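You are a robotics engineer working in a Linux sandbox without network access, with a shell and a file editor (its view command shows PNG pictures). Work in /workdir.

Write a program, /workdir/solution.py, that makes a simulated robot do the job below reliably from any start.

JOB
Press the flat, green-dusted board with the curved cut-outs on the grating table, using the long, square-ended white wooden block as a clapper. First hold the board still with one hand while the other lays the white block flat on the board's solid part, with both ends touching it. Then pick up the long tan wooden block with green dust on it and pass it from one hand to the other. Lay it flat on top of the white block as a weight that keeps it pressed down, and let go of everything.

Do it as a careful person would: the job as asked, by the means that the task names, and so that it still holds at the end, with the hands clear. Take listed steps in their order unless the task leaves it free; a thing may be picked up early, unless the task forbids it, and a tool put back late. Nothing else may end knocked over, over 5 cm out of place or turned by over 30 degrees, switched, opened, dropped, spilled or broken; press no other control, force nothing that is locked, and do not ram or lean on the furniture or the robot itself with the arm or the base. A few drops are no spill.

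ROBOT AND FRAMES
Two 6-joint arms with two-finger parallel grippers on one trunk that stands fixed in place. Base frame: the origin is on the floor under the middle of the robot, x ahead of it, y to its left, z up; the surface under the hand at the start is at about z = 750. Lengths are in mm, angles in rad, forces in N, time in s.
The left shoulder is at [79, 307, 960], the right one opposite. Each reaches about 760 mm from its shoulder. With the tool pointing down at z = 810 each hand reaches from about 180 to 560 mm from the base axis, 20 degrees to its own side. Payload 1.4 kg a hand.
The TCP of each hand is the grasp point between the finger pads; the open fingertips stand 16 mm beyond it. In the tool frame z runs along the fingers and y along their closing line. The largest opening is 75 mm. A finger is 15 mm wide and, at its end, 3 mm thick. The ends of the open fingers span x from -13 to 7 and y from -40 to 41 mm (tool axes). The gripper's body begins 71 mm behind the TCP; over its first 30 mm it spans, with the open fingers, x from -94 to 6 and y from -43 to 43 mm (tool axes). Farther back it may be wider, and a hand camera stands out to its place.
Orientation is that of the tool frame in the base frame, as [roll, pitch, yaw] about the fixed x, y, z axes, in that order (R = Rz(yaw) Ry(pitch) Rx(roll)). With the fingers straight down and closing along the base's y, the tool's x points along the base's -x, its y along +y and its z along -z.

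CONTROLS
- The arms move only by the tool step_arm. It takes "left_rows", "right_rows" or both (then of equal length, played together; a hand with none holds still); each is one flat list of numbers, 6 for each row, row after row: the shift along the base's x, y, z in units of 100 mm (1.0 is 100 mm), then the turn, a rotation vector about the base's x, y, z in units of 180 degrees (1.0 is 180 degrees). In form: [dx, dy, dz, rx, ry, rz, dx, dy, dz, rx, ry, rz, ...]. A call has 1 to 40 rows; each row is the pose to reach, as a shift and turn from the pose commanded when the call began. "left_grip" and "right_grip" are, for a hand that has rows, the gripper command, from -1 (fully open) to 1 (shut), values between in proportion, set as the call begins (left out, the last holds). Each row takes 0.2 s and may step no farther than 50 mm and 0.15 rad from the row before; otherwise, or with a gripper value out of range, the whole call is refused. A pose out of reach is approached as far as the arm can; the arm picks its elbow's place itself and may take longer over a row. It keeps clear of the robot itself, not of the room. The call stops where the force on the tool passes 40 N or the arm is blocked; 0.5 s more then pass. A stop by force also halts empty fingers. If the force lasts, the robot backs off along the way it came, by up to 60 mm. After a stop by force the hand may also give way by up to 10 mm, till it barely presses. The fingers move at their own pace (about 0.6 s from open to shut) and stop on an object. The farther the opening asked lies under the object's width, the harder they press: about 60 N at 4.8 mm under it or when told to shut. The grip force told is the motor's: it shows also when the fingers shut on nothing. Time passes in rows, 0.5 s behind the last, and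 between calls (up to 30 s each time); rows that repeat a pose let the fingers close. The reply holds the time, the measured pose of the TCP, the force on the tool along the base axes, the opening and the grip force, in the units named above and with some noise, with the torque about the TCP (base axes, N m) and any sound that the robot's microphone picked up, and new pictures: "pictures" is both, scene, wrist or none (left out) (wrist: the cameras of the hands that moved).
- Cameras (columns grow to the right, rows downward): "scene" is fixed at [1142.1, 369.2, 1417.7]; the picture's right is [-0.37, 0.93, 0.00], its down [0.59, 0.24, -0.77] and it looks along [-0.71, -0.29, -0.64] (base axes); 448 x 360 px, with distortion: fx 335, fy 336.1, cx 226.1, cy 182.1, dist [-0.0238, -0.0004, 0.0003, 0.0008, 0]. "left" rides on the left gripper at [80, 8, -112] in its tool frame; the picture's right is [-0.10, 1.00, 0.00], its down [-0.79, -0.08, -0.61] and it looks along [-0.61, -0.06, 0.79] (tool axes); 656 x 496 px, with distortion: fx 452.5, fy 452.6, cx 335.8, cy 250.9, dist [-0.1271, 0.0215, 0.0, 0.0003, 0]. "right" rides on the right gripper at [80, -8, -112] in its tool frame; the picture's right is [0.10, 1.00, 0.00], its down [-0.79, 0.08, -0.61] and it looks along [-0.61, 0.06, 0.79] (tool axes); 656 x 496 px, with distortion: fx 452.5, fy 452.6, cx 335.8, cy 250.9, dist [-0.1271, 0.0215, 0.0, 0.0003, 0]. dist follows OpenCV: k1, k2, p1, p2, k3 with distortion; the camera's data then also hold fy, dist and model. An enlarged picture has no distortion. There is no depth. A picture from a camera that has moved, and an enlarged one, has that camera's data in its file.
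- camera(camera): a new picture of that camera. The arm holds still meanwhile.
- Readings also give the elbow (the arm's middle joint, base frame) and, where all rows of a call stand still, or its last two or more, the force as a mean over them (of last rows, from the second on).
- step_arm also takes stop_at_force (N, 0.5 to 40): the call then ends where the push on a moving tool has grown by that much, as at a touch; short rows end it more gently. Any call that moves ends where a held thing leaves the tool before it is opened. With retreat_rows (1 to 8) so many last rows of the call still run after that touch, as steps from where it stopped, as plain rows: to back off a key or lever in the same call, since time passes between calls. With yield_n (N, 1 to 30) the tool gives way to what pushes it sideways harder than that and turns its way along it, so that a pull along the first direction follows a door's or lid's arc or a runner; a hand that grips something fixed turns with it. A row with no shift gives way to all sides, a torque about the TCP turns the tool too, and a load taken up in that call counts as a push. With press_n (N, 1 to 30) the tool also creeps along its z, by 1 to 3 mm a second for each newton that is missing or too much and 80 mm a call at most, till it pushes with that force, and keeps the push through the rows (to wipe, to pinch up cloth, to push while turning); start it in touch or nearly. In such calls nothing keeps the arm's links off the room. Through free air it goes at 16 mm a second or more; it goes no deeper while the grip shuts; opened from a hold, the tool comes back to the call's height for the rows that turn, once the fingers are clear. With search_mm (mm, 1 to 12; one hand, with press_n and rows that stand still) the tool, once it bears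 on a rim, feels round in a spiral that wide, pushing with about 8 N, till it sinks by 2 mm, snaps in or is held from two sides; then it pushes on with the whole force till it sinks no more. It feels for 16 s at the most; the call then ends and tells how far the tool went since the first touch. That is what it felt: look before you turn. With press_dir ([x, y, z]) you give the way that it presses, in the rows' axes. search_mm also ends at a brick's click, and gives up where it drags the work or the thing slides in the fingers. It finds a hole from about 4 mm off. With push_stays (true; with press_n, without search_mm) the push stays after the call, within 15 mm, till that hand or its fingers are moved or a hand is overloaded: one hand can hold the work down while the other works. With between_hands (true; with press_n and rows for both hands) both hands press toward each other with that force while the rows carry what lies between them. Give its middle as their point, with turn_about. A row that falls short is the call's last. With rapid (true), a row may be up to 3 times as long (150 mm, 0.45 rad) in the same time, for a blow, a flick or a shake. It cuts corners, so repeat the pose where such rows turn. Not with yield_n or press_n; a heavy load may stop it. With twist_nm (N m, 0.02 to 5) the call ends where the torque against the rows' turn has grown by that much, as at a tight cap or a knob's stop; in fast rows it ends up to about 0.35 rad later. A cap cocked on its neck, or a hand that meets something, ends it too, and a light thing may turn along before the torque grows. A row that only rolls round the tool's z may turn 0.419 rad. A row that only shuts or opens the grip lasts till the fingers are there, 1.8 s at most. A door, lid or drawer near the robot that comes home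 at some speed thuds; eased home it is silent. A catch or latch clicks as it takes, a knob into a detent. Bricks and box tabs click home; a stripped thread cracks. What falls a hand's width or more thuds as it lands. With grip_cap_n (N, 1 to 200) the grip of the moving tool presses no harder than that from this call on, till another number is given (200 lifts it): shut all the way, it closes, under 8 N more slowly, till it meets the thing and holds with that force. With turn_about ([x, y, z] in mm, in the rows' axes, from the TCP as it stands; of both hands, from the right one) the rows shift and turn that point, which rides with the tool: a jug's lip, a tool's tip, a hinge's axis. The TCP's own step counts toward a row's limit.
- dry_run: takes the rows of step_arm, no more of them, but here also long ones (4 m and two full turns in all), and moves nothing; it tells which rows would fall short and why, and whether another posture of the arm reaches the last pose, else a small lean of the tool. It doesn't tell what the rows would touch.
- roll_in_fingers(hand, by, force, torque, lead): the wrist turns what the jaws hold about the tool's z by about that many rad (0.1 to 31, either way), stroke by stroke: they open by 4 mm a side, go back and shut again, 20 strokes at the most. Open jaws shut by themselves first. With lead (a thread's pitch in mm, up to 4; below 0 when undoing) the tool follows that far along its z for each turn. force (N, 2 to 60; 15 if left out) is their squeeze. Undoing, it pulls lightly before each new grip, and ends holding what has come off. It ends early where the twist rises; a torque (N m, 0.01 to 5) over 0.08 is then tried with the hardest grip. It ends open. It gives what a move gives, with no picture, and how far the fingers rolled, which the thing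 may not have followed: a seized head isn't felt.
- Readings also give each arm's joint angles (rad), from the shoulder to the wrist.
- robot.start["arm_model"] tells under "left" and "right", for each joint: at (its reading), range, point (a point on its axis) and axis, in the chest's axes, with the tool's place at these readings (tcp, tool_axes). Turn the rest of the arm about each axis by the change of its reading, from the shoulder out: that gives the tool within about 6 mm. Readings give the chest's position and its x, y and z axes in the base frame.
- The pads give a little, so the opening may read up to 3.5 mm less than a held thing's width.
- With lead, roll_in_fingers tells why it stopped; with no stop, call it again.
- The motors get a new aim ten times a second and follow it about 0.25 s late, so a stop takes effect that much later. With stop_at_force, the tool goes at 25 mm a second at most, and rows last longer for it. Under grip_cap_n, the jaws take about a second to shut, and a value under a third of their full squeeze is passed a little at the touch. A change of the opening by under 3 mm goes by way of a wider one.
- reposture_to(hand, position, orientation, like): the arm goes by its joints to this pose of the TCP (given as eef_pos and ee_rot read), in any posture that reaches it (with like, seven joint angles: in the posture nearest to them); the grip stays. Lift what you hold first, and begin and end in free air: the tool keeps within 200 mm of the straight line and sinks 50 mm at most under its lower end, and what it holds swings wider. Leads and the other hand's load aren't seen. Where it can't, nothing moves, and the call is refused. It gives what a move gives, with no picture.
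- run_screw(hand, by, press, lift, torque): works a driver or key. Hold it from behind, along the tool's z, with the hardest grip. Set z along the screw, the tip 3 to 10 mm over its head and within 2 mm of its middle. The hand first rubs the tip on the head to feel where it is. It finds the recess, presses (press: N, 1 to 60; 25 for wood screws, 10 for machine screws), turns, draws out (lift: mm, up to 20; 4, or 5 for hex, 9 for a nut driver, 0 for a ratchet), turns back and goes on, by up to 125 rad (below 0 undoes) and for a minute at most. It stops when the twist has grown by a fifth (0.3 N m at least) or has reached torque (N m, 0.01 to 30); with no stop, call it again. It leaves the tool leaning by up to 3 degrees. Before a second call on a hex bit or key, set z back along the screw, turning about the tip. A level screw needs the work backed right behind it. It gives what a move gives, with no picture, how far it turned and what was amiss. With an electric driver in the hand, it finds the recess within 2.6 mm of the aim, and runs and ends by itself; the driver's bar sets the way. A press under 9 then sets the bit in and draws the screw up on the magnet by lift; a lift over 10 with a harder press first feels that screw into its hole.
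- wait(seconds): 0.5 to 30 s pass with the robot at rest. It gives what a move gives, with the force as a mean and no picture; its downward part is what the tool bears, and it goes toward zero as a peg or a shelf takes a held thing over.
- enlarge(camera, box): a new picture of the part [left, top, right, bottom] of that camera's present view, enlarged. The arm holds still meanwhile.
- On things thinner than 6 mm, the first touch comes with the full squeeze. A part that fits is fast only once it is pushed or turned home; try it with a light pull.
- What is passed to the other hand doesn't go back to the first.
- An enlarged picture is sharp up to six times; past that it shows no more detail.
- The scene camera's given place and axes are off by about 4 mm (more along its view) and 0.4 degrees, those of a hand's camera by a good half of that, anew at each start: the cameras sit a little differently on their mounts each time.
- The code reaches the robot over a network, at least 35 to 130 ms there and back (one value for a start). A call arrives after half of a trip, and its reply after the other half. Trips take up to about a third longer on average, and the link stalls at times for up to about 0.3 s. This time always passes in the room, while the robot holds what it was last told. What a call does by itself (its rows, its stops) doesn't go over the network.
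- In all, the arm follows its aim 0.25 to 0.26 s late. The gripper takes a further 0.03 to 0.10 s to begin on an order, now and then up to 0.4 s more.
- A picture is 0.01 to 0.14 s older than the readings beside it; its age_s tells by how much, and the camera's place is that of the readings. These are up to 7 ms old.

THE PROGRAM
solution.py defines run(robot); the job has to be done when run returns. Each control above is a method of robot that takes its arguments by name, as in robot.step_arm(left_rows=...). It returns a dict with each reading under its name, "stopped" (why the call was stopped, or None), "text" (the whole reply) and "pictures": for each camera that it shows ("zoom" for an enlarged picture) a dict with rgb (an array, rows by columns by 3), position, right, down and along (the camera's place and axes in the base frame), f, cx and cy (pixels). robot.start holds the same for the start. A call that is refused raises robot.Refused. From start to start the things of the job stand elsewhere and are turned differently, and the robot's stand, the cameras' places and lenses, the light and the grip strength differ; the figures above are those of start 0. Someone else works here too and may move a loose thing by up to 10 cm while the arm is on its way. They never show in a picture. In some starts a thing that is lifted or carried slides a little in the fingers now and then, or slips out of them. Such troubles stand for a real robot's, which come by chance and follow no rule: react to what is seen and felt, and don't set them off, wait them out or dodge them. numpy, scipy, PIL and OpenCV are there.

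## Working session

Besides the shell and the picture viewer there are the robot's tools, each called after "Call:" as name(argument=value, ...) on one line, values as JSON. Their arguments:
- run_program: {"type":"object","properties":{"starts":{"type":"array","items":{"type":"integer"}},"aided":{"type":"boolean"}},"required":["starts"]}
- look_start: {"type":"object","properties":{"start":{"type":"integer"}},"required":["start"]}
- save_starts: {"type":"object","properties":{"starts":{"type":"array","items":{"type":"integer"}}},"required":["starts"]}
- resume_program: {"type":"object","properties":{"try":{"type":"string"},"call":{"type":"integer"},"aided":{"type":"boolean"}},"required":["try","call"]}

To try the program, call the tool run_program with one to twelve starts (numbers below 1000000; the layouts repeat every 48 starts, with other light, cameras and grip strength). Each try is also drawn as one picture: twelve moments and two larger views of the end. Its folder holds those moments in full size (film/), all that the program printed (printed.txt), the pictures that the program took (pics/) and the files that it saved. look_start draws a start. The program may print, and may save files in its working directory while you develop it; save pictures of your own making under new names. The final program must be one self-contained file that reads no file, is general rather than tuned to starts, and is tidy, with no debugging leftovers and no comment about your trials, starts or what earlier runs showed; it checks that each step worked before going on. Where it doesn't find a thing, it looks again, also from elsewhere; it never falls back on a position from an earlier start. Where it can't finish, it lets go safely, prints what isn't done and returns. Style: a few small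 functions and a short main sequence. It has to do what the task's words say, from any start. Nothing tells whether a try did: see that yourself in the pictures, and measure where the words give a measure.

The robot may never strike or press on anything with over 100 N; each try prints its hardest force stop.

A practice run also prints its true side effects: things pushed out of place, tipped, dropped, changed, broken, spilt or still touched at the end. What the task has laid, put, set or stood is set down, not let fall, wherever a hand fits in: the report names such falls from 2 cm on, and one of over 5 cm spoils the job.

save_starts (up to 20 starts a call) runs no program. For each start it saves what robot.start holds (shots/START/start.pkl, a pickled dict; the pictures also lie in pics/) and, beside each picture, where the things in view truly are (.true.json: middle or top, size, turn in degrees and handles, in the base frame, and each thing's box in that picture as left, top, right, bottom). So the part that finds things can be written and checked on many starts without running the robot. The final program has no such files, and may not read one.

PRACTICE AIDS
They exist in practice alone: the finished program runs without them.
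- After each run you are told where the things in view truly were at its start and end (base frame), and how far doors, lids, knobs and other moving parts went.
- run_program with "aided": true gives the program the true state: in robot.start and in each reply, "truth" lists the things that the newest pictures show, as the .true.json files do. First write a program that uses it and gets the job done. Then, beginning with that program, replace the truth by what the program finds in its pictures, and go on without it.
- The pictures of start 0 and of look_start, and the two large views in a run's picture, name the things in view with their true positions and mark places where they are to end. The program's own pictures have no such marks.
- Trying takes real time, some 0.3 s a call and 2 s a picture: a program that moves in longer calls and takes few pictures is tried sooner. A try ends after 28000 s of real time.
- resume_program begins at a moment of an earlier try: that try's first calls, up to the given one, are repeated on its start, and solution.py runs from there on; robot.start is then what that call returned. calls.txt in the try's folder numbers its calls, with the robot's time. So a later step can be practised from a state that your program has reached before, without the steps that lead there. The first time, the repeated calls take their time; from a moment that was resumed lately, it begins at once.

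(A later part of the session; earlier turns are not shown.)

View /workdir/dev/a.png

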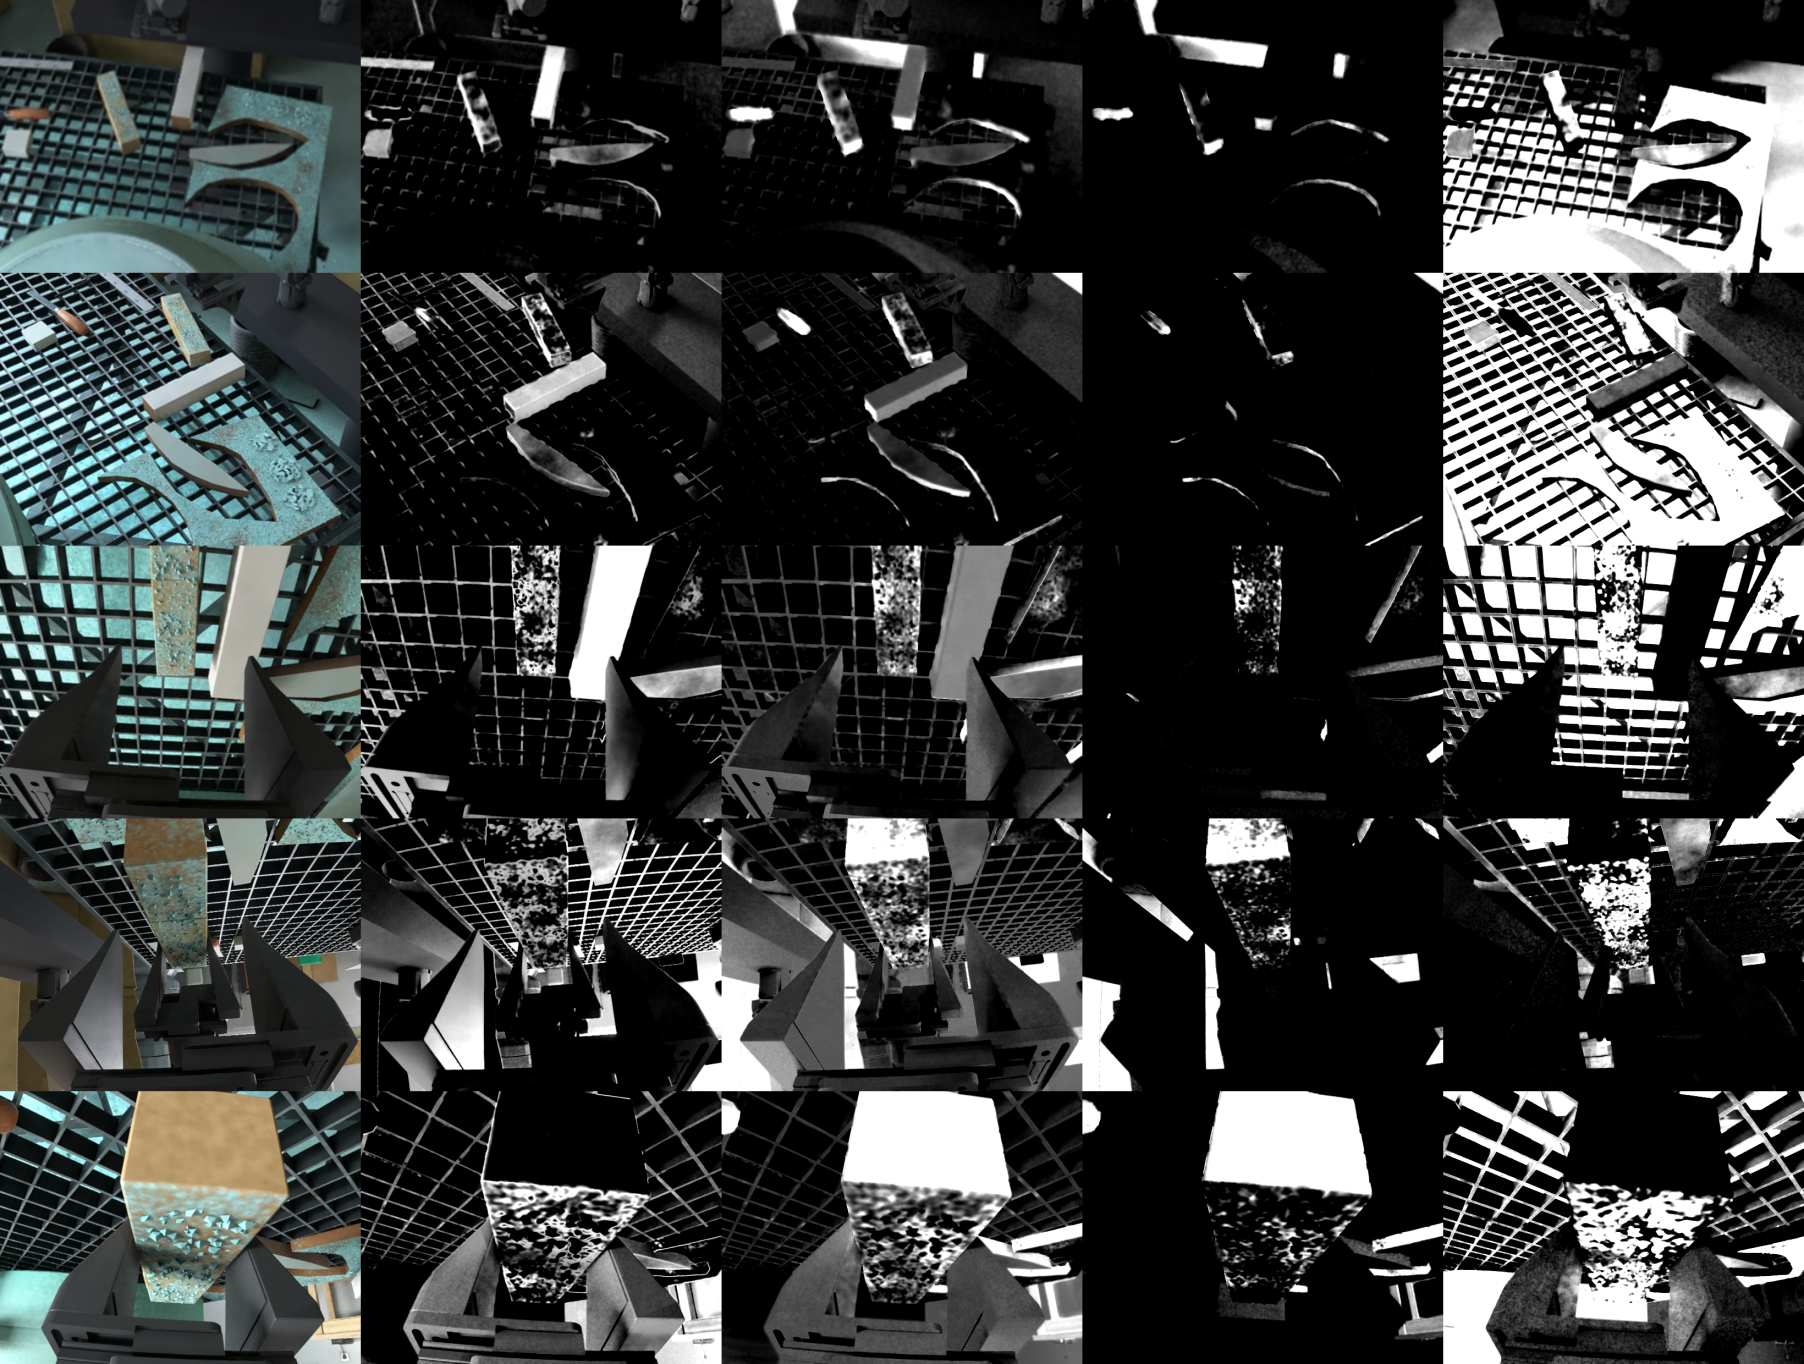

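```bash
cd /workdir; ls; ls dev runs; cat dev/vis.py; cat dev/common.py
```

```text
dev
pics
runs
shots
solution.py
start0
dev:
a.png
aided1.py
b.png
common.py
g2.py
g3.py
grid.py
kin.py
lib_explore.py
scenes0.png
scenes1.png
scenes2.png
scenes3.png
sheet.py
stats.py
t_mask.py
t_scene.py
top.png
truths.txt
vis.py

runs:
004_start0
005_start12
005_start2
005_start24
005_start26
005_start3
005_start44
006_start0
007_start0
008_start3
import numpy as np, cv2
from scipy.spatial.transform import Rotation as Rot
TABLE=750.
def ramp(v,a,b): return np.clip((v-a)/(b-a),0,1)
def hues(rgb):
    a=np.log(cv2.GaussianBlur(rgb.astype(np.float32),(0,0),0.7)+6)
    light=np.exp(a.mean(2))
    return a[...,0]-a[...,1],a[...,0]-a[...,2],light
def whiteness(rgb):
    red,warm,light=hues(rgb)
    return ramp(red,-0.19,-0.03)*ramp(warm,0.45,0.25)*(0.6*ramp(light,40,75)+0.4*ramp(light,75,150))
def tanness(rgb):
    red,warm,light=hues(rgb)
    return ramp(warm,-0.22,0.3)*ramp(light,28,55)
def greenness(rgb):
    red,warm,light=hues(rgb)
    return ramp(warm,0.2,0)*ramp(red,-0.02,-0.12)*ramp(light,40,80)
class Thing:
    def __init__(s,name,colour,outline,height,sides):
        s.name,s.colour,s.height=name,colour,height
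        top=np.c_[outline,np.full(len(outline),height/2)]; low=top-[0,0,height]
        faces=[top]+[np.array([top[i],low[i],low[i-len(top)+1],top[i-len(top)+1]]) for i in sides]
        rim=[]
        for f in faces:
            n=np.cross(f,np.roll(f,-1,0)).sum(0); n/=np.linalg.norm(n)
            for a,b in zip(f,np.roll(f,-1,0)):
                L=np.linalg.norm(b-a); k=max(1,round(L/4))
                rim+=[(a+(b-a)*(i+.5)/k,np.cross(n,b-a)/L,n) for i in range(k)]
        s.rim=np.array(rim,np.float32); s.faces=faces
def rect(l,w): return np.array([(l,w),(-l,w),(-l,-w),(l,-w)])/2
WHITE=Thing('white block',whiteness,rect(235,50),48,(0,2))
DUSTY=Thing('dusty block',tanness,rect(228,50),45,(0,1,2,3))
OUT=np.array([(-262,168),(286,112),(268,55),(242,10),(206,-25),(194,8),(160,52),(110,88),(55,97),(15,78),(-8,40),(-19,-10),(-16,-70),(8,-122),(62,-170),(-46,-172),(-37,-95),(-38,-48),(-77,42),(-152,110),(-176,45),(-190,-50),(-172,-90),(-135,-145),(-286,-122)],float)[::-1]
BOARD=Thing('board',greenness,OUT,22,())
def axes(c): return np.array([c['right'],c['down'],c['along']])
def pixels(c,x,y,z):
    z=np.where(z>15,z,np.nan); x,y=x/z,y/z
    k1,k2=map(float,c.get('dist',(0,0))[:2]); r=x*x+y*y; g=1+r*(k1+k2*r)
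    return c['f']*g*x+c['cx'],c.get('fy',c['f'])*g*y+c['cy']
def contrast(c,mask,rim,centres,turns,reach):
    R=(axes(c)@turns).astype(np.float32); t=((centres-c['position'])@axes(c).T).astype(np.float32)
    eye=-np.einsum('nij,ni->nj',R,t)
    facing=eye@rim[:,2].T>(rim[:,0]*rim[:,2]).sum(1)
    val=[]
    for side in (reach,-reach):
        p=R@(rim[:,0]+float(side)*rim[:,1]).T+t[:,:,None]
        u,v=pixels(c,*p.transpose(1,0,2))
        val.append(cv2.remap(mask,np.nan_to_num(u,nan=-9),np.nan_to_num(v,nan=-9),cv2.INTER_LINEAR,borderValue=np.nan))
    return np.where(facing,val[0],np.nan),np.where(facing,val[1],np.nan)
def fit(c,thing,centre,turn,spread,tries=3000,seed=0):
    rng=np.random.default_rng(seed); spread=np.array(spread,float); centre=np.asarray(centre,float)
    mask=thing.colour(c['rgb']); scale=c['f']/np.linalg.norm(centre-c['position'])
    def poses(x):
        d=x*spread
        return centre+turn.apply(d[:,:3]),turn*Rot.from_euler('xyz',d[:,3:],degrees=True)
    x=rng.uniform(-1,1,(tries,6))
    for reach in (12,12,9,9,6,6,4,4,3,3,2,2,1.5,1.5):
        soft=cv2.GaussianBlur(mask,(0,0),max(0.5,0.4*reach*scale)); rim=thing.rim[::int(np.ceil(reach/2.5))]
        r=max(reach,1.5/scale)
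        sc=[]
        for part in np.array_split(x,len(x)//4000+1):
            p,R=poses(part); a,b=contrast(c,soft,rim,p,R.as_matrix(),r); sc.append(np.nansum(a-b,1)/len(rim))
        sc=np.concatenate(sc)-0.002*(x**2).sum(1)
        best=x[np.argsort(-sc)[:60]]
        jit=np.minimum(np.array([1,.5,.5,.5,.3,.3])*reach/np.maximum(spread,1e-6),0.3)
        i=(rng.random((3,700))**2*60).astype(int)
        x=np.r_[best,np.clip(best[i[0]]+0.5*(best[i[1]]-best[i[2]])*(rng.random((700,1))<.5)+jit*rng.normal(size=(700,6))*rng.random((700,1)),-1,1)]
    p,R=poses(best[:1]); a,b=contrast(c,cv2.GaussianBlur(mask,(0,0),max(.5,1.2*scale)),thing.rim,p,R.as_matrix(),max(3,1.5/scale))
    seen=np.isfinite(a-b).sum()
    return p[0],R[0],dict(score=np.nansum(a-b)/max(seen,1),fill=np.nanmean(a) if seen else 0,seen=seen/len(thing.rim))
def draw(c,thing,p,R,im=None,col=(255,0,255),k=1):
    im=c['rgb'].copy() if im is None else im
    P=R.apply(thing.rim[:,0])+p; vis=((c['position']-P)*R.apply(thing.rim[:,2])).sum(1)>0
    u,v=pixels(c,*((P-c['position'])@axes(c).T).T)
    for a,b in zip(u[vis],v[vis]):
        if np.isfinite(a) and abs(a)<5000 and abs(b)<5000: cv2.circle(im,(int(round((a+.5)*k-.5)),int(round((b+.5)*k-.5))),1 if c['f']/np.linalg.norm(p-c['position'])>1 else 0,col,-1)
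    return im
import pickle, json, numpy as np, cv2
def load(s):
    return pickle.load(open(f'/workdir/shots/{s}/start.pkl','rb'))
def truth(s):
    d={}
    for c in ('scene','left','right'):
        for t in json.load(open(f'/workdir/shots/{s}/pics/000_{c}.true.json'))['things']:
            d.setdefault(t['name'],t)
    return d
def project(cam,P):
    P=np.asarray(P,float); d=P-cam['position']
    z=d@cam['along']; x=d@cam['right']/z; y=d@cam['down']/z
    k=cam.get('dist',None)
    if k is not None:
        r2=x*x+y*y; g=1+k[0]*r2+k[1]*r2*r2+k[4]*r2**3
        x,y=x*g+2*k[2]*x*y+k[3]*(r2+2*x*x), y*g+k[2]*(r2+2*y*y)+2*k[3]*x*y
    return np.stack([cam['f']*x+cam['cx'],cam.get('fy',cam['f'])*y+cam['cy']],-1)
def topview(cam,z,x0,x1,y0,y1,res=1.0):
    xs=np.arange(x1,x0,-res); ys=np.arange(y1,y0,-res)
    X,Y=np.meshgrid(xs,ys,indexing='ij')
    uv=project(cam,np.stack([X,Y,np.full_like(X,z)],-1)).astype(np.float32)
    return cv2.remap(cam['rgb'],uv[...,0],uv[...,1],cv2.INTER_CUBIC)
```

```bash
cd /workdir; cat dev/aided1.py; cat dev/kin.py; cat dev/t_scene.py; cat dev/sheet.py
```

```text
import numpy as np, pickle, cv2
from scipy.spatial.transform import Rotation as Rot
LOG=[]; TR={}
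def tool(heading,lean=0):
    return Rot.from_euler('z',heading,degrees=True)*Rot.from_euler('y',180-lean,degrees=True)
def along(h): return np.array([np.cos(np.radians(h)),np.sin(np.radians(h)),0])
def axes(c): return np.array([c['right'],c['down'],c['along']])
def rays(c,uv):
    K=np.array([[c['f'],0,c['cx']],[0,c.get('fy',c['f']),c['cy']],[0,0,1]])
    xy=cv2.undistortPoints(np.asarray(uv,np.float64).reshape(-1,1,2),K,c.get('dist',np.zeros(5))).reshape(-1,2)
    return np.c_[xy,np.ones(len(xy))]@axes(c)
def level(c):
    g=cv2.cvtColor(c['rgb'],cv2.COLOR_RGB2GRAY)
    g=(255*np.sqrt(g/255.)).astype(np.uint8)
    seg=cv2.createLineSegmentDetector().detect(g)[0].reshape(-1,4)
    a,b=rays(c,seg[:,:2]),rays(c,seg[:,2:])
    L=np.hypot(*(seg[:,:2]-seg[:,2:]).T)
    keep=L>12
    a,b,L,seg=a[keep],b[keep],L[keep],seg[keep]
    n=np.cross(a,b); n/=np.linalg.norm(n,axis=1)[:,None]
    mid=a+b; mid/=np.linalg.norm(mid,axis=1)[:,None]
    R=Rot.identity()
    for s in [6,5,4,3,3,2,2,1.5,1,1,0.7,0.7,0.5,0.5]:
        m=R.apply(n); md=R.apply(mid)
        lever=np.sqrt(1-md[:,:2]**2)
        e=m[:,:2]/lever
        k=np.argmin(abs(e),1); i=np.arange(len(k))
        r=e[i,k]; J=np.cross(m,np.eye(3)[k])/lever[i,k][:,None]
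        w=np.minimum(L,60)/(1+(r/np.radians(s))**2)**2
        H=(J*w[:,None]).T@J
        R=Rot.from_rotvec(-np.linalg.solve(H+np.eye(3)*1e-3,(J*w[:,None]).T@r))*R
    return R,np.linalg.eigvalsh(H)[0]
STATE={}
def call(robot,name,tag,**k):
    r=getattr(robot,name)(**k); LOG.append((tag,r)); STATE.update({a:b for a,b in r.items() if a!='pictures'})
    for t in r.get('truth') or []: TR[t['name'].replace('white foam','foam').split()[0]]=t
    return r
def tr(n):
    t=TR[n]; return '%s %s yaw %s tilt %s z %s'%(n,t['centre'],t['yaw'],t['tilt'],t['foot_top_z'])
class Hand:
    def __init__(s,robot,name): s.r=robot; s.n=name; s.fix=Rot.identity()
    @property
    def p(s): return np.array(STATE[s.n+'_eef_pos'])
    @property
    def R(s): return s.fix*Rot.from_euler('xyz',STATE[s.n+'_ee_rot'])
    def hl(s):
        m=s.R.as_matrix(); h=np.degrees(np.arctan2(-m[0,1],m[1,1])); return h,np.degrees(np.arctan2(m[:,2]@along(h),-m[2,2]))
    def move(s,p,h,l,tag,step=35,grip=None,hold=0,**k):
        p=np.asarray(p,float); h0,l0=s.hl(); d=p-s.p; R0=s.R
        off=(tool(h0,l0)*R0.inv()).as_rotvec()
        n=max(1,int(np.ceil(max(np.linalg.norm(d)/step,np.hypot(h-h0,l-l0)/7))))
        rows=[]
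        for f in list(np.arange(1,n+1)/n)+[1]*hold:
            w=(Rot.from_rotvec(-off*(1-f))*tool(h0+(h-h0)*f,l0+(l-l0)*f)*R0.inv()).as_rotvec()
            rows+=list(d*f/100)+list(s.fix.inv().apply(w)/np.pi)
        if grip is not None: k[s.n+'_grip']=grip
        r=call(s.r,'step_arm',tag,**{s.n+'_rows':[float(v) for v in rows]},**k); s.rep(tag,r,p,h,l); return r
    def still(s,tag,n=1,grip=None,**k):
        if grip is not None: k[s.n+'_grip']=grip
        r=call(s.r,'step_arm',tag,**{s.n+'_rows':[0.]*6*n},**k); s.rep(tag,r,s.p,*s.hl()); return r
    def rep(s,tag,r,p,h,l):
        print('%5.1f'%r['time_s'],tag,s.n,'p',s.p,'err',np.round(s.p-p,1),np.round(np.degrees((s.R*tool(h,l).inv()).as_rotvec()),1),'F',r[s.n+'_wrist_force'],'T',r[s.n+'_torque'],'w',r[s.n+'_grip_width'],r[s.n+'_gripper_force'],r['stopped'] or '',[x for x in r['text'].split('\n') if not x.startswith(('time_s','left_','right_','chest','left joints','right joints'))] or '')
    def look(s,tag):
        r=call(s.r,'camera',tag,camera=s.n); R,q=level(r['pictures'][s.n])
        print('   look',tag,np.degrees(R.as_rotvec()).round(1),round(q))
        if q>100: s.fix=R
    def reach(s,p,h,l,tag,**k):
        s.move(p,h,l,tag,**k); s.look(tag); s.move(p,h,l,tag+'2')
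def pick(H,name,off,lean):
    t=TR[name]; c=np.array(t['centre']); az=np.degrees(np.arctan2(c[1]+300,c[0]-60))
    h=(t['yaw']-az+90)%180-90+az
    g=c-off*along(h); g[2]=750+25
    H.reach(g+[0,0,110],h,lean,'over '+name,grip=-1)
    H.move(g+[0,0,40],h,lean,'near')
    H.move(g,h,lean,'down',step=20); H.move(g,h,lean,'down2'); H.look('at '+name)
    H.still('shut',grip=1); H.look('shut'); print(tr(name))
    H.move(g+[0,0,100],h,lean,'lift',step=20); H.look('lifted'); print(tr(name))
def lay(H,name,g,h,lean):
    H.reach(g+[0,0,60],h,lean,'over target',step=30); print(tr(name))
    H.reach(g+[0,0,18],h,lean,'close',step=20); H.look('close'); print(tr(name))
    H.move(g+[0,0,-20],h,lean,'touch',step=4,stop_at_force=10); H.look('touch'); print(tr(name))
    H.still('open',grip=-1); H.look('opened'); print(tr(name))
    H.move(H.p+[0,0,70]-20*along(h),h,lean,'up',step=20); H.look('up'); print(tr(name))
def run(robot):
    try: main(robot)
    finally: pickle.dump(LOG,open('log.pkl','wb'))
def main(robot):
    STATE.update(robot.start); LOG.append(('start',robot.start))
    for t in robot.start['truth']: TR[t['name'].replace('white foam','foam').split()[0]]=t
    L,R=Hand(robot,'left'),Hand(robot,'right')
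    b=np.array(TR['routed']['centre']); b[2]=772
    spot=b+[-60,100,16]; h=-20
    L.reach(spot+[0,0,110],h,20,'over board',grip=1)
    L.move(spot+[0,0,15],h,20,'near board')
    L.move(spot+[0,0,-20],h,20,'touch board',step=4,stop_at_force=8)
    L.still('press',n=5,press_n=10,push_stays=True,press_dir=[0,0,-1])
    pick(R,'white',35,30)
    w=b+[-230,5,25]
    lay(R,'white',w-35*along(85),85,30)
    L.still('x',n=1)
    L.move(L.p+[0,0,120],h,20,'off board'); print(tr('routed'))
    L.move([330,250,930],-95,38,'wait',grip=-1)
    pick(R,'dusty',45,28)
    m=np.array([360,-60,880.])
    R.reach(m-45*along(90),90,28,'offer',step=30); R.look('offer'); print(tr('dusty'))
    L.reach(m+45*along(90)+[0,60,60],-90,38,'meet')
    c=np.array(TR['dusty']['centre']); y=TR['dusty']['yaw']%180; print(tr('dusty'))
    g=c+48*along(y)+[0,0,0]
    L.move(g+[0,25,30],y-180,38,'meet near');L.look('meet near')
    L.move(g,y-180,38,'meet in',step=15);L.move(g,y-180,38,'meet in2');L.look('meet in'); print(tr('dusty'))
    call(robot,'camera','scene',camera='scene')
    L.still('shut',grip=1); R.still('open',grip=-1); L.look('taken'); print(tr('dusty'))
    R.move(R.p+[0,-60,60],90,28,'back',step=20)
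    R.move([330,-250,950],45,10,'back',step=40)
    c=np.array(TR['white']['centre']); y=TR['white']['yaw']%180
    lay(L,'dusty',c+48*along(y)+[0,0,24+22.5],y-180,38)
    L.move([330,300,950],-45,10,'back',step=40)
from common import *
from scipy.spatial.transform import Rotation as Rot
from scipy.optimize import least_squares
st0=load(0)
IDX=[0,1,3,4,5,6]
def fk(m,q,chest=np.array([0,0,960.])):
    R=np.eye(3); t=np.zeros(3)
    for i in IDX:
        a=np.array(m['axis'][i]); p=np.array(m['point'][i])
        Ri=Rot.from_rotvec(a/np.linalg.norm(a)*(q[i]-m['at'][i])).as_matrix()
        t=R@(p-Ri@p)+t; R=R@Ri
    return R@np.array(m['tcp'])+t+chest, R@np.array(m['tool_axes']).T
def tool(heading,lean=0):
    return Rot.from_euler('z',heading,degrees=True)*Rot.from_euler('y',-lean,degrees=True)*Rot.from_euler('y',180,degrees=True)
def ik(h,p,R):
    m=st0['arm_model'][h]; rg=np.array(m['range'])[IDX]
    def full(x): q=np.zeros(7); q[IDX]=x; return q
    def f(x):
        pp,RR=fk(m,full(x)); return np.r_[pp-p,200*(Rot.from_matrix(RR)*R.inv()).as_rotvec()]
    r=least_squares(f,np.array(m['at'])[IDX],bounds=(rg[:,0],rg[:,1]))
    return r.x,np.linalg.norm(r.fun)
if __name__=='__main__':
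    for s in (18,19,21,24,25,13,9,11,22,3):
        c=truth(s)['routed offcut']['centre']
        p=np.array([c[0]-238,c[1]+25,772+24])
        for dz in (0,60):
            print(s,p,dz,[ (l,)+(lambda x,e:(round(x[2],2),round(e)))(*ik('right',p+[0,0,dz],tool(85,l))) for l in (0,10,15,20,25,30)].__repr__().replace('np.float64',''))
from common import *
from vis import *
import time,sys
for s in range(48):
    st=load(s); t=truth(s); c=st['pictures']['scene']; line='%2d '%s; t0=time.time()
    for th,n,cen,sp,tr in ((BOARD,'routed offcut',(620,80,761),(220,220,0,0,0,30),8000),(WHITE,'white wooden block',(430,-170,774),(280,480,0,0,0,100),40000),(DUSTY,'dusty wooden block',(430,-170,772.5),(280,480,0,0,0,100),40000)):
        p,R,q=fit(c,th,cen,Rot.identity(),sp,tr)
        e=p-t[n]['centre']; y=(R.as_euler('xyz',degrees=True)[2]-t[n]['yaw']+90)%180-90
        line+='%4.0f %4.0f %5.1f  %.2f %.2f %s| '%(e[0],e[1],y,q['score'],q['fill'],'BAD' if np.hypot(*e[:2])>20 or abs(y)>8 else '   ')
    print(line,'%.1f'%(time.time()-t0),flush=True)
import pickle,cv2,numpy as np,sys
def sheet(ims,cols=4,w=440,out='/workdir/dev/a.png'):
    h=int(w*496/656); T=[]
    for t,im in ims:
        a=cv2.resize(im,(w,h),interpolation=cv2.INTER_AREA); cv2.putText(a,t,(4,h-8),0,0.5,(255,255,0),1); T.append(a)
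    while len(T)%cols: T.append(T[0]*0)
    cv2.imwrite(out,np.vstack([np.hstack(T[i:i+cols]) for i in range(0,len(T),cols)])[:,:,::-1])
if __name__=='__main__':
    L=pickle.load(open(f'/workdir/runs/{sys.argv[1]}/log.pkl','rb'))
    ims=[(f'{i} {t} {c}',p['rgb']) for i,(t,r) in enumerate(L) if i for c,p in r.get('pictures',{}).items()]
    sel=eval(sys.argv[2]) if len(sys.argv)>2 else range(len(ims))
    print(len(ims)); sheet([ims[i] for i in sel])
```

View /workdir/dev/scenes0.png

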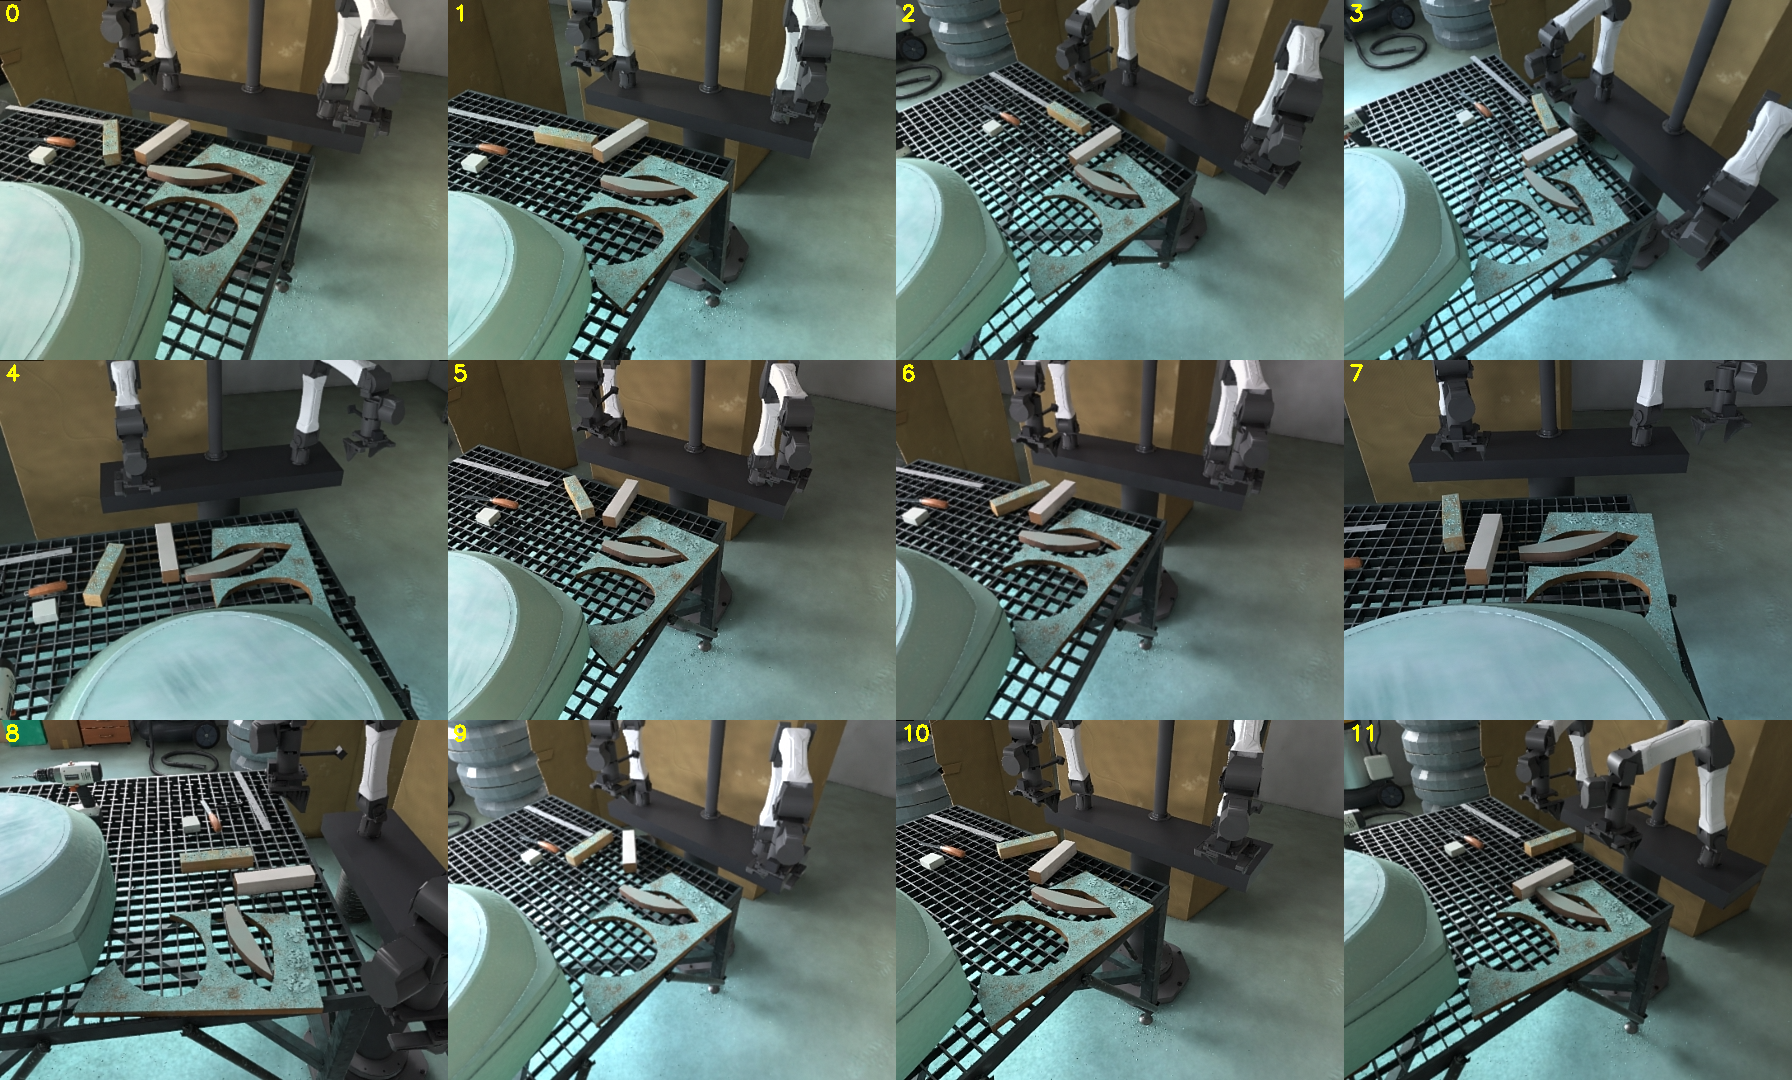

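```bash
cd /workdir/dev; python3 sheet.py 008_start3 "range(0,20)"; cat ../runs/008_start3/printed.txt | cut -c1-220 | head -120
```

```text
32
  1.7 over white right p [ 315.1 -258.9  885.3] err [0.1 0.1 0.3] [0.2 0.3 0.1] F [4.1, -0.6, 1.9] T [0.08, 0.12, 0.04] w 75.1 0.0  
   look over white [-0.9  0.1  2.6] 1686
  2.7 over white2 right p [ 314.8 -258.7  884.4] err [-0.2  0.3 -0.6] [-0.1  0.2  0.3] F [4.5, 0.2, -0.9] T [-0.02, -0.01, 0.02] w 75.1 0.1  
  3.8 near right p [ 316.9 -259.1  818. ] err [ 1.9 -0.1  3. ] [ 0.1 -1.   0. ] F [0.9, 0.2, 3.9] T [-0.05, 0.1, 0.0] w 75.1 0.2  
  5.0 down right p [ 313.6 -259.   774. ] err [-1.4  0.  -1. ] [-0.1 -0.  -0.3] F [0.7, -0.7, 2.6] T [0.04, 0.1, -0.01] w 75.1 0.1  
  5.8 down2 right p [ 313.4 -259.3  773.6] err [-1.6 -0.3 -1.4] [-0.1  0.2 -0.2] F [-0.6, 0.3, -0.3] T [0.04, 0.0, -0.02] w 75.1 0.1  
   look at white [-0.6  0.6  2.8] 1089
  7.5 shut right p [ 313.5 -258.9  773.7] err [0. 0. 0.] [0.3 0.  0. ] F [-1.4, 0.3, -0.4] T [0.0, -0.16, 0.0] w 49.7 55.0  
   look shut [-0.8  0.6  2.7] 1034
white [360.0, -260.0, 774.0] yaw 0.0 tilt 0 z [750.0, 798.0]
  9.5 lift right p [ 302.3 -261.4  862. ] err [-12.7  -2.4 -13. ] [-0.7  3.6 -0.1] F [-2.2, -0.6, -5.7] T [0.02, 0.03, -0.03] w 49.7 55.3  
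   look lifted [-0.8  0.1  2.7] 530
white [348.0, -263.0, 859.0] yaw 0.0 tilt 3 z [828.0, 890.0]
 12.9 over target right p [359.3 -45.1 860.3] err [ 9.2 -9.3  3.3] [ 0.9  1.3 -1. ] F [-5.5, -3.2, -2.6] T [-0.16, -0.01, -0.05] w 49.7 54.8  
   look over target [-0.6 -1.   1.6] 422
 13.8 over target2 right p [348.2 -34.2 857.2] err [-1.9  1.6  0.2] [0.5 0.4 0.4] F [-0.3, -2.2, -1.9] T [-0.12, 0.04, 0.02] w 49.7 55.0  
white [355.0, 8.0, 857.0] yaw 86.0 tilt 1 z [830.0, 883.0]
 15.1 close right p [350.8 -34.7 818.4] err [0.7 1.1 3.4] [0.1 0.1 0.3] F [2.7, 1.6, -2.6] T [-0.15, 0.12, -0.07] w 49.7 54.2  
   look close [-0.4 -0.6  2. ] 540
 16.2 close2 right p [350.7 -35.7 814. ] err [ 0.6  0.1 -1. ] [-0.1 -0.4  0.2] F [3.3, 1.4, -0.8] T [-0.16, 0.14, 0.08] w 49.7 55.0  
   look close [-1.  -0.   2.4] 461
white [358.0, 5.0, 813.0] yaw 86.0 tilt 0 z [789.0, 837.0]
 19.0 touch right p [353.1 -34.1 798.3] err [ 3.   1.7 21.3] [ 0.1 -0.5 -0.1] F [-0.2, 0.3, 0.1] T [-0.05, 0.05, -0.04] w 49.7 54.8 stopped in row 10 (right hand): the force on the tool changed by as much as was asked; t
   look touch [-1.   0.1  2.6] 423
white [362.0, 8.0, 798.0] yaw 85.0 tilt 1 z [773.0, 823.0]
 20.2 open right p [353.3 -34.3 798.2] err [0. 0. 0.] [-0.  -0.4 -0. ] F [-1.5, -1.2, 0.2] T [0.02, -0.02, -0.05] w 74.6 0.0  
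   look opened [-0.9 -0.   2.6] 336
white [363.0, 8.0, 798.0] yaw 84.0 tilt 2 z [772.0, 824.0]
 21.8 up right p [349.8 -55.  860.9] err [-1.8 -0.8 -7.3] [-0.6  0.2 -0.2] F [-1.5, 1.1, -2.6] T [-0.03, -0.1, -0.09] w 74.6 0.0  
   look up [-0.  -0.2  2.4] 311
white [363.0, 8.0, 798.0] yaw 84.0 tilt 2 z [772.0, 823.0]
 23.4 away right p [ 353.7 -154.   914.5] err [3.9 1.  3.6] [ 0.2 -0.4  0. ] F [1.9, 1.5, -0.1] T [-0.05, -0.05, -0.09] w 74.6 0.0  
white [363.0, 8.0, 798.0] yaw 84.0 tilt 2 z [772.0, 823.0]
white [363.0, 8.0, 798.0] yaw 84.0 tilt 2 z [772.0, 823.0]
white [363.0, 8.0, 798.0] yaw 84.0 tilt 2 z [772.0, 823.0]
white [363.0, 8.0, 798.0] yaw 84.0 tilt 2 z [772.0, 823.0]
white [363.0, 8.0, 798.0] yaw 84.0 tilt 2 z [772.0, 823.0]
white [363.0, 8.0, 798.0] yaw 84.0 tilt 2 z [772.0, 823.0]
 37.8 over white right p [353.6 -38.4 890.5] err [-4.7 -1.6  5.5] [0.5 0.4 0.5] F [-4.2, -3.6, -0.4] T [-0.02, 0.06, 0.06] w 74.6 0.1  
   look over white [-0.4 -0.5  2. ] 591
 38.8 over white2 right p [357.3 -36.2 884.2] err [-1.   0.6 -0.8] [0.  0.5 0.1] F [-5.2, -3.6, -0.2] T [-0.01, 0.04, 0.01] w 74.6 0.0  
 39.9 near right p [361.9 -32.8 820. ] err [3.6 4.  5. ] [ 0.5 -1.2 -0.3] F [0.4, -0.8, 2.9] T [-0.05, 0.1, 0.08] w 74.6 0.1  
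 41.1 down right p [359.7 -35.6 792.2] err [ 1.4  1.2 17.2] [ 0.  -0.2 -0.2] F [0.2, 0.4, 1.1] T [0.02, 0.06, 0.05] w 74.6 0.0 stopped in row 3 (right hand): the force on the tool passed its limit at 40 N (the readings a
 42.1 down2 right p [359.4 -35.9 790.5] err [ 1.1  0.9 15.5] [ 0.7  0.2 -0.3] F [-2.3, -3.3, 10.2] T [-0.13, 0.39, 0.04] w 74.7 0.2  ['stops so far: 1, the hardest at 40 N']
   look at white [-0.7 -0.3  2.3] 375
 43.9 shut right p [361.9 -33.3 791.1] err [0. 0. 0.] [-0. -0. -0.] F [-2.3, -3.0, 9.0] T [-0.06, 0.26, 0.09] w 50.3 55.0  ['stops so far: 1, the hardest at 40 N']
   look shut [-0.8 -0.   2.5] 469
white [370.0, 10.0, 798.0] yaw 86.0 tilt 2 z [772.0, 823.0]
 45.7 lift right p [347.6 -50.1 842.1] err [-10.7 -13.3 -32.9] [-4.   2.5  0. ] F [-0.1, 0.6, -7.3] T [-0.06, -0.06, 0.03] w 50.5 54.8  ['stops so far: 1, the hardest at 40 N']
   look lifted [-1.1 -2.4  2.2] 318
white [355.0, -7.0, 843.0] yaw 86.0 tilt 6 z [809.0, 877.0]
 47.5 offer right p [ 359.2 -163.   882.5] err [-0.8  2.   2.5] [-0.3  0.3 -0.6] F [2.2, -0.2, -4.4] T [-0.25, -0.03, -0.07] w 50.5 54.4  ['stops so far: 1, the hardest at 40 N']
   look offer [-0.1 -2.6  1.9] 428
 48.5 offer2 right p [ 360.4 -163.5  883.5] err [0.4 1.5 3.5] [ 0.8 -0.6  0.4] F [-2.4, 0.0, -4.5] T [-0.14, -0.04, -0.04] w 50.5 54.3  ['stops so far: 1, the hardest at 40 N']
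   look offer [ 0.5 -1.9  1.5] 150
white [360.0, -115.0, 891.0] yaw 93.0 tilt 4 z [864.0, 918.0]
 52.5 meet left p [360.  -11.1 941.7] err [0.  3.9 1.7] [ 0.3 -0.2  0.5] F [-6.4, 4.1, -2.2] T [-0.01, -0.02, 0.05] w 75.4 0.0  ['stops so far: 1, the hardest at 40 N']
   look meet [-0.4 -0.6  0.7] 885
 53.5 meet2 left p [361.  -15.8 939.9] err [ 1.  -0.8 -0.1] [-0.2 -0.2 -0. ] F [-6.6, 4.2, -1.2] T [0.07, -0.01, 0.08] w 75.4 0.1  ['stops so far: 1, the hardest at 40 N']
white [361.0, -115.0, 891.0] yaw 93.0 tilt 4 z [864.0, 919.0]
 54.3 meet near left p [355.9 -44.  923.4] err [-2.6 -1.9  2.4] [-0.3  0.1 -1. ] F [-4.7, 3.5, -0.7] T [0.04, 0.01, -0.07] w 75.4 0.1  ['stops so far: 1, the hardest at 40 N']
   look meet near [-0.2 -0.4  0.4] 814
 55.7 meet in left p [358.5 -65.  888.8] err [ 0.   2.1 -2.2] [0.2 0.5 0.2] F [-4.6, 5.0, 0.3] T [0.07, 0.11, -0.03] w 75.4 0.0  ['stops so far: 1, the hardest at 40 N']
 56.5 meet in2 left p [360.1 -68.4 890.9] err [ 1.6 -1.3 -0.1] [-0.1 -0.5  0.2] F [0.6, -0.1, 0.4] T [0.01, 0.02, -0.03] w 75.4 0.1  ['stops so far: 1, the hardest at 40 N']
   look meet in [-0.2 -0.6  0.8] 768
white [361.0, -116.0, 892.0] yaw 93.0 tilt 4 z [865.0, 919.0]
 58.2 shut left p [359.4 -68.5 890.6] err [0. 0. 0.] [ 0.  -0.2  0. ] F [-2.2, 1.9, 0.8] T [-0.08, 0.23, -0.08] w 50.3 54.5  ['stops so far: 1, the hardest at 40 N']
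 59.2 open right p [ 364.1 -160.7  887. ] err [0. 0. 0.] [ 0.  -0.6 -0. ] F [-1.2, 0.1, -2.6] T [0.05, -0.11, 0.04] w 74.8 0.1  ['stops so far: 1, the hardest at 40 N']
   look taken [ 0.1 -0.5  0.7] 1602
white [359.0, -111.0, 886.0] yaw 93.0 tilt 4 z [854.0, 917.0]
 61.1 back right p [ 365.5 -216.6  949.4] err [1.4 4.1 2.4] [ 1.3  0.2 -0.6] F [0.0, 1.3, -2.4] T [-0.03, -0.05, -0.07] w 74.8 0.0  ['stops so far: 1, the hardest at 40 N']
 63.1 back right p [ 331.9 -251.5  954.4] err [ 1.9 -1.5  4.4] [-0.2 -1.1  1. ] F [-3.8, -0.9, -1.3] T [0.03, -0.06, 0.06] w 74.8 0.1  ['stops so far: 1, the hardest at 40 N']
 66.1 over target left p [460.2 127.3 844.3] err [-14.1  -1.7 -12.7] [ 2.2  2.4 -1. ] F [-6.9, 3.7, 0.0] T [0.03, 0.17, -0.04] w 49.7 52.4  ['stops so far: 1, the hardest at 40 N']
   look over target [-1.  -0.9 -0.2] 402
 67.2 over target2 left p [475.6 128.3 856.3] err [ 1.3 -0.7 -0.7] [-0.2  0.2 -0.2] F [-4.2, 2.1, 0.2] T [-0.04, 0.05, -0.08] w 49.7 52.6  ['stops so far: 1, the hardest at 40 N']
white [520.0, 122.0, 856.0] yaw 174.0 tilt 3 z [826.0, 886.0]
 68.5 close left p [475.6 129.6 818.8] err [1.3 0.6 3.8] [-0.1 -0.2  0.2] F [-1.3, 1.0, -0.6] T [0.06, 0.24, -0.02] w 49.5 52.7  ['stops so far: 1, the hardest at 40 N']
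   look close [-0.7 -0.7  0.3] 301
 69.5 close2 left p [474.6 129.4 816.1] err [0.3 0.4 1.1] [-0.1 -0.2  0.3] F [1.2, -0.8, -0.1] T [0.02, 0.2, -0.02] w 49.5 52.3  ['stops so far: 1, the hardest at 40 N']
   look close [-0.5 -0.8  0.1] 339
white [519.0, 123.0, 817.0] yaw 174.0 tilt 2 z [788.0, 845.0]
 72.3 touch left p [483.9 125.5 793.4] err [ 9.6 -3.5 16.4] [-0.6 -2.6  0. ] F [-2.0, 0.3, 5.7] T [0.13, 0.3, 0.06] w 49.5 52.3  ['stops so far: 1, the hardest at 40 N']
   look touch [-0.6 -0.9  0.4] 404
white [529.0, 119.0, 796.0] yaw 174.0 tilt 1 z [772.0, 821.0]
 73.9 open left p [483.8 125.4 793.9] err [0. 0. 0.] [-0.4  0.  -0. ] F [0.3, -0.2, -0.6] T [0.0, 0.03, -0.01] w 74.7 0.1  ['stops so far: 1, the hardest at 40 N']
   look opened [-0.6 -0.8  0.3] 438
white [529.0, 119.0, 796.0] yaw 174.0 tilt 0 z [772.0, 820.0]
 75.6 up left p [466.2 128.3 850.1] err [  2.3   0.8 -13.8] [ 0.1 -0.3 -0.2] F [-1.5, 0.5, -3.0] T [0.01, -0.08, -0.06] w 74.7 0.0  ['stops so far: 1, the hardest at 40 N']
   look up [-0.5 -1.1  0.3] 714
white [529.0, 119.0, 796.0] yaw 174.0 tilt 0 z [772.0, 820.0]
 77.8 back left p [329.1 297.4 953.1] err [-0.9 -2.6  3.1] [-0.8  0.3  0.7] F [1.4, -0.6, -1.0] T [-0.01, -0.04, 0.07] w 74.7 0.0  ['stops so far: 1, the hardest at 40 N']
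white [529.0, 119.0, 796.0] yaw 174.0 tilt 0 z [772.0, 820.0]
white [529.0, 119.0, 796.0] yaw 174.0 tilt 0 z [772.0, 820.0]
white [529.0, 119.0, 796.0] yaw 174.0 tilt 0 z [772.0, 820.0]
white [529.0, 119.0, 796.0] yaw 174.0 tilt 0 z [772.0, 820.0]
white [529.0, 119.0, 796.0] yaw 174.0 tilt 0 z [772.0, 820.0]
white [529.0, 119.0, 796.0] yaw 174.0 tilt 0 z [772.0, 820.0]
```

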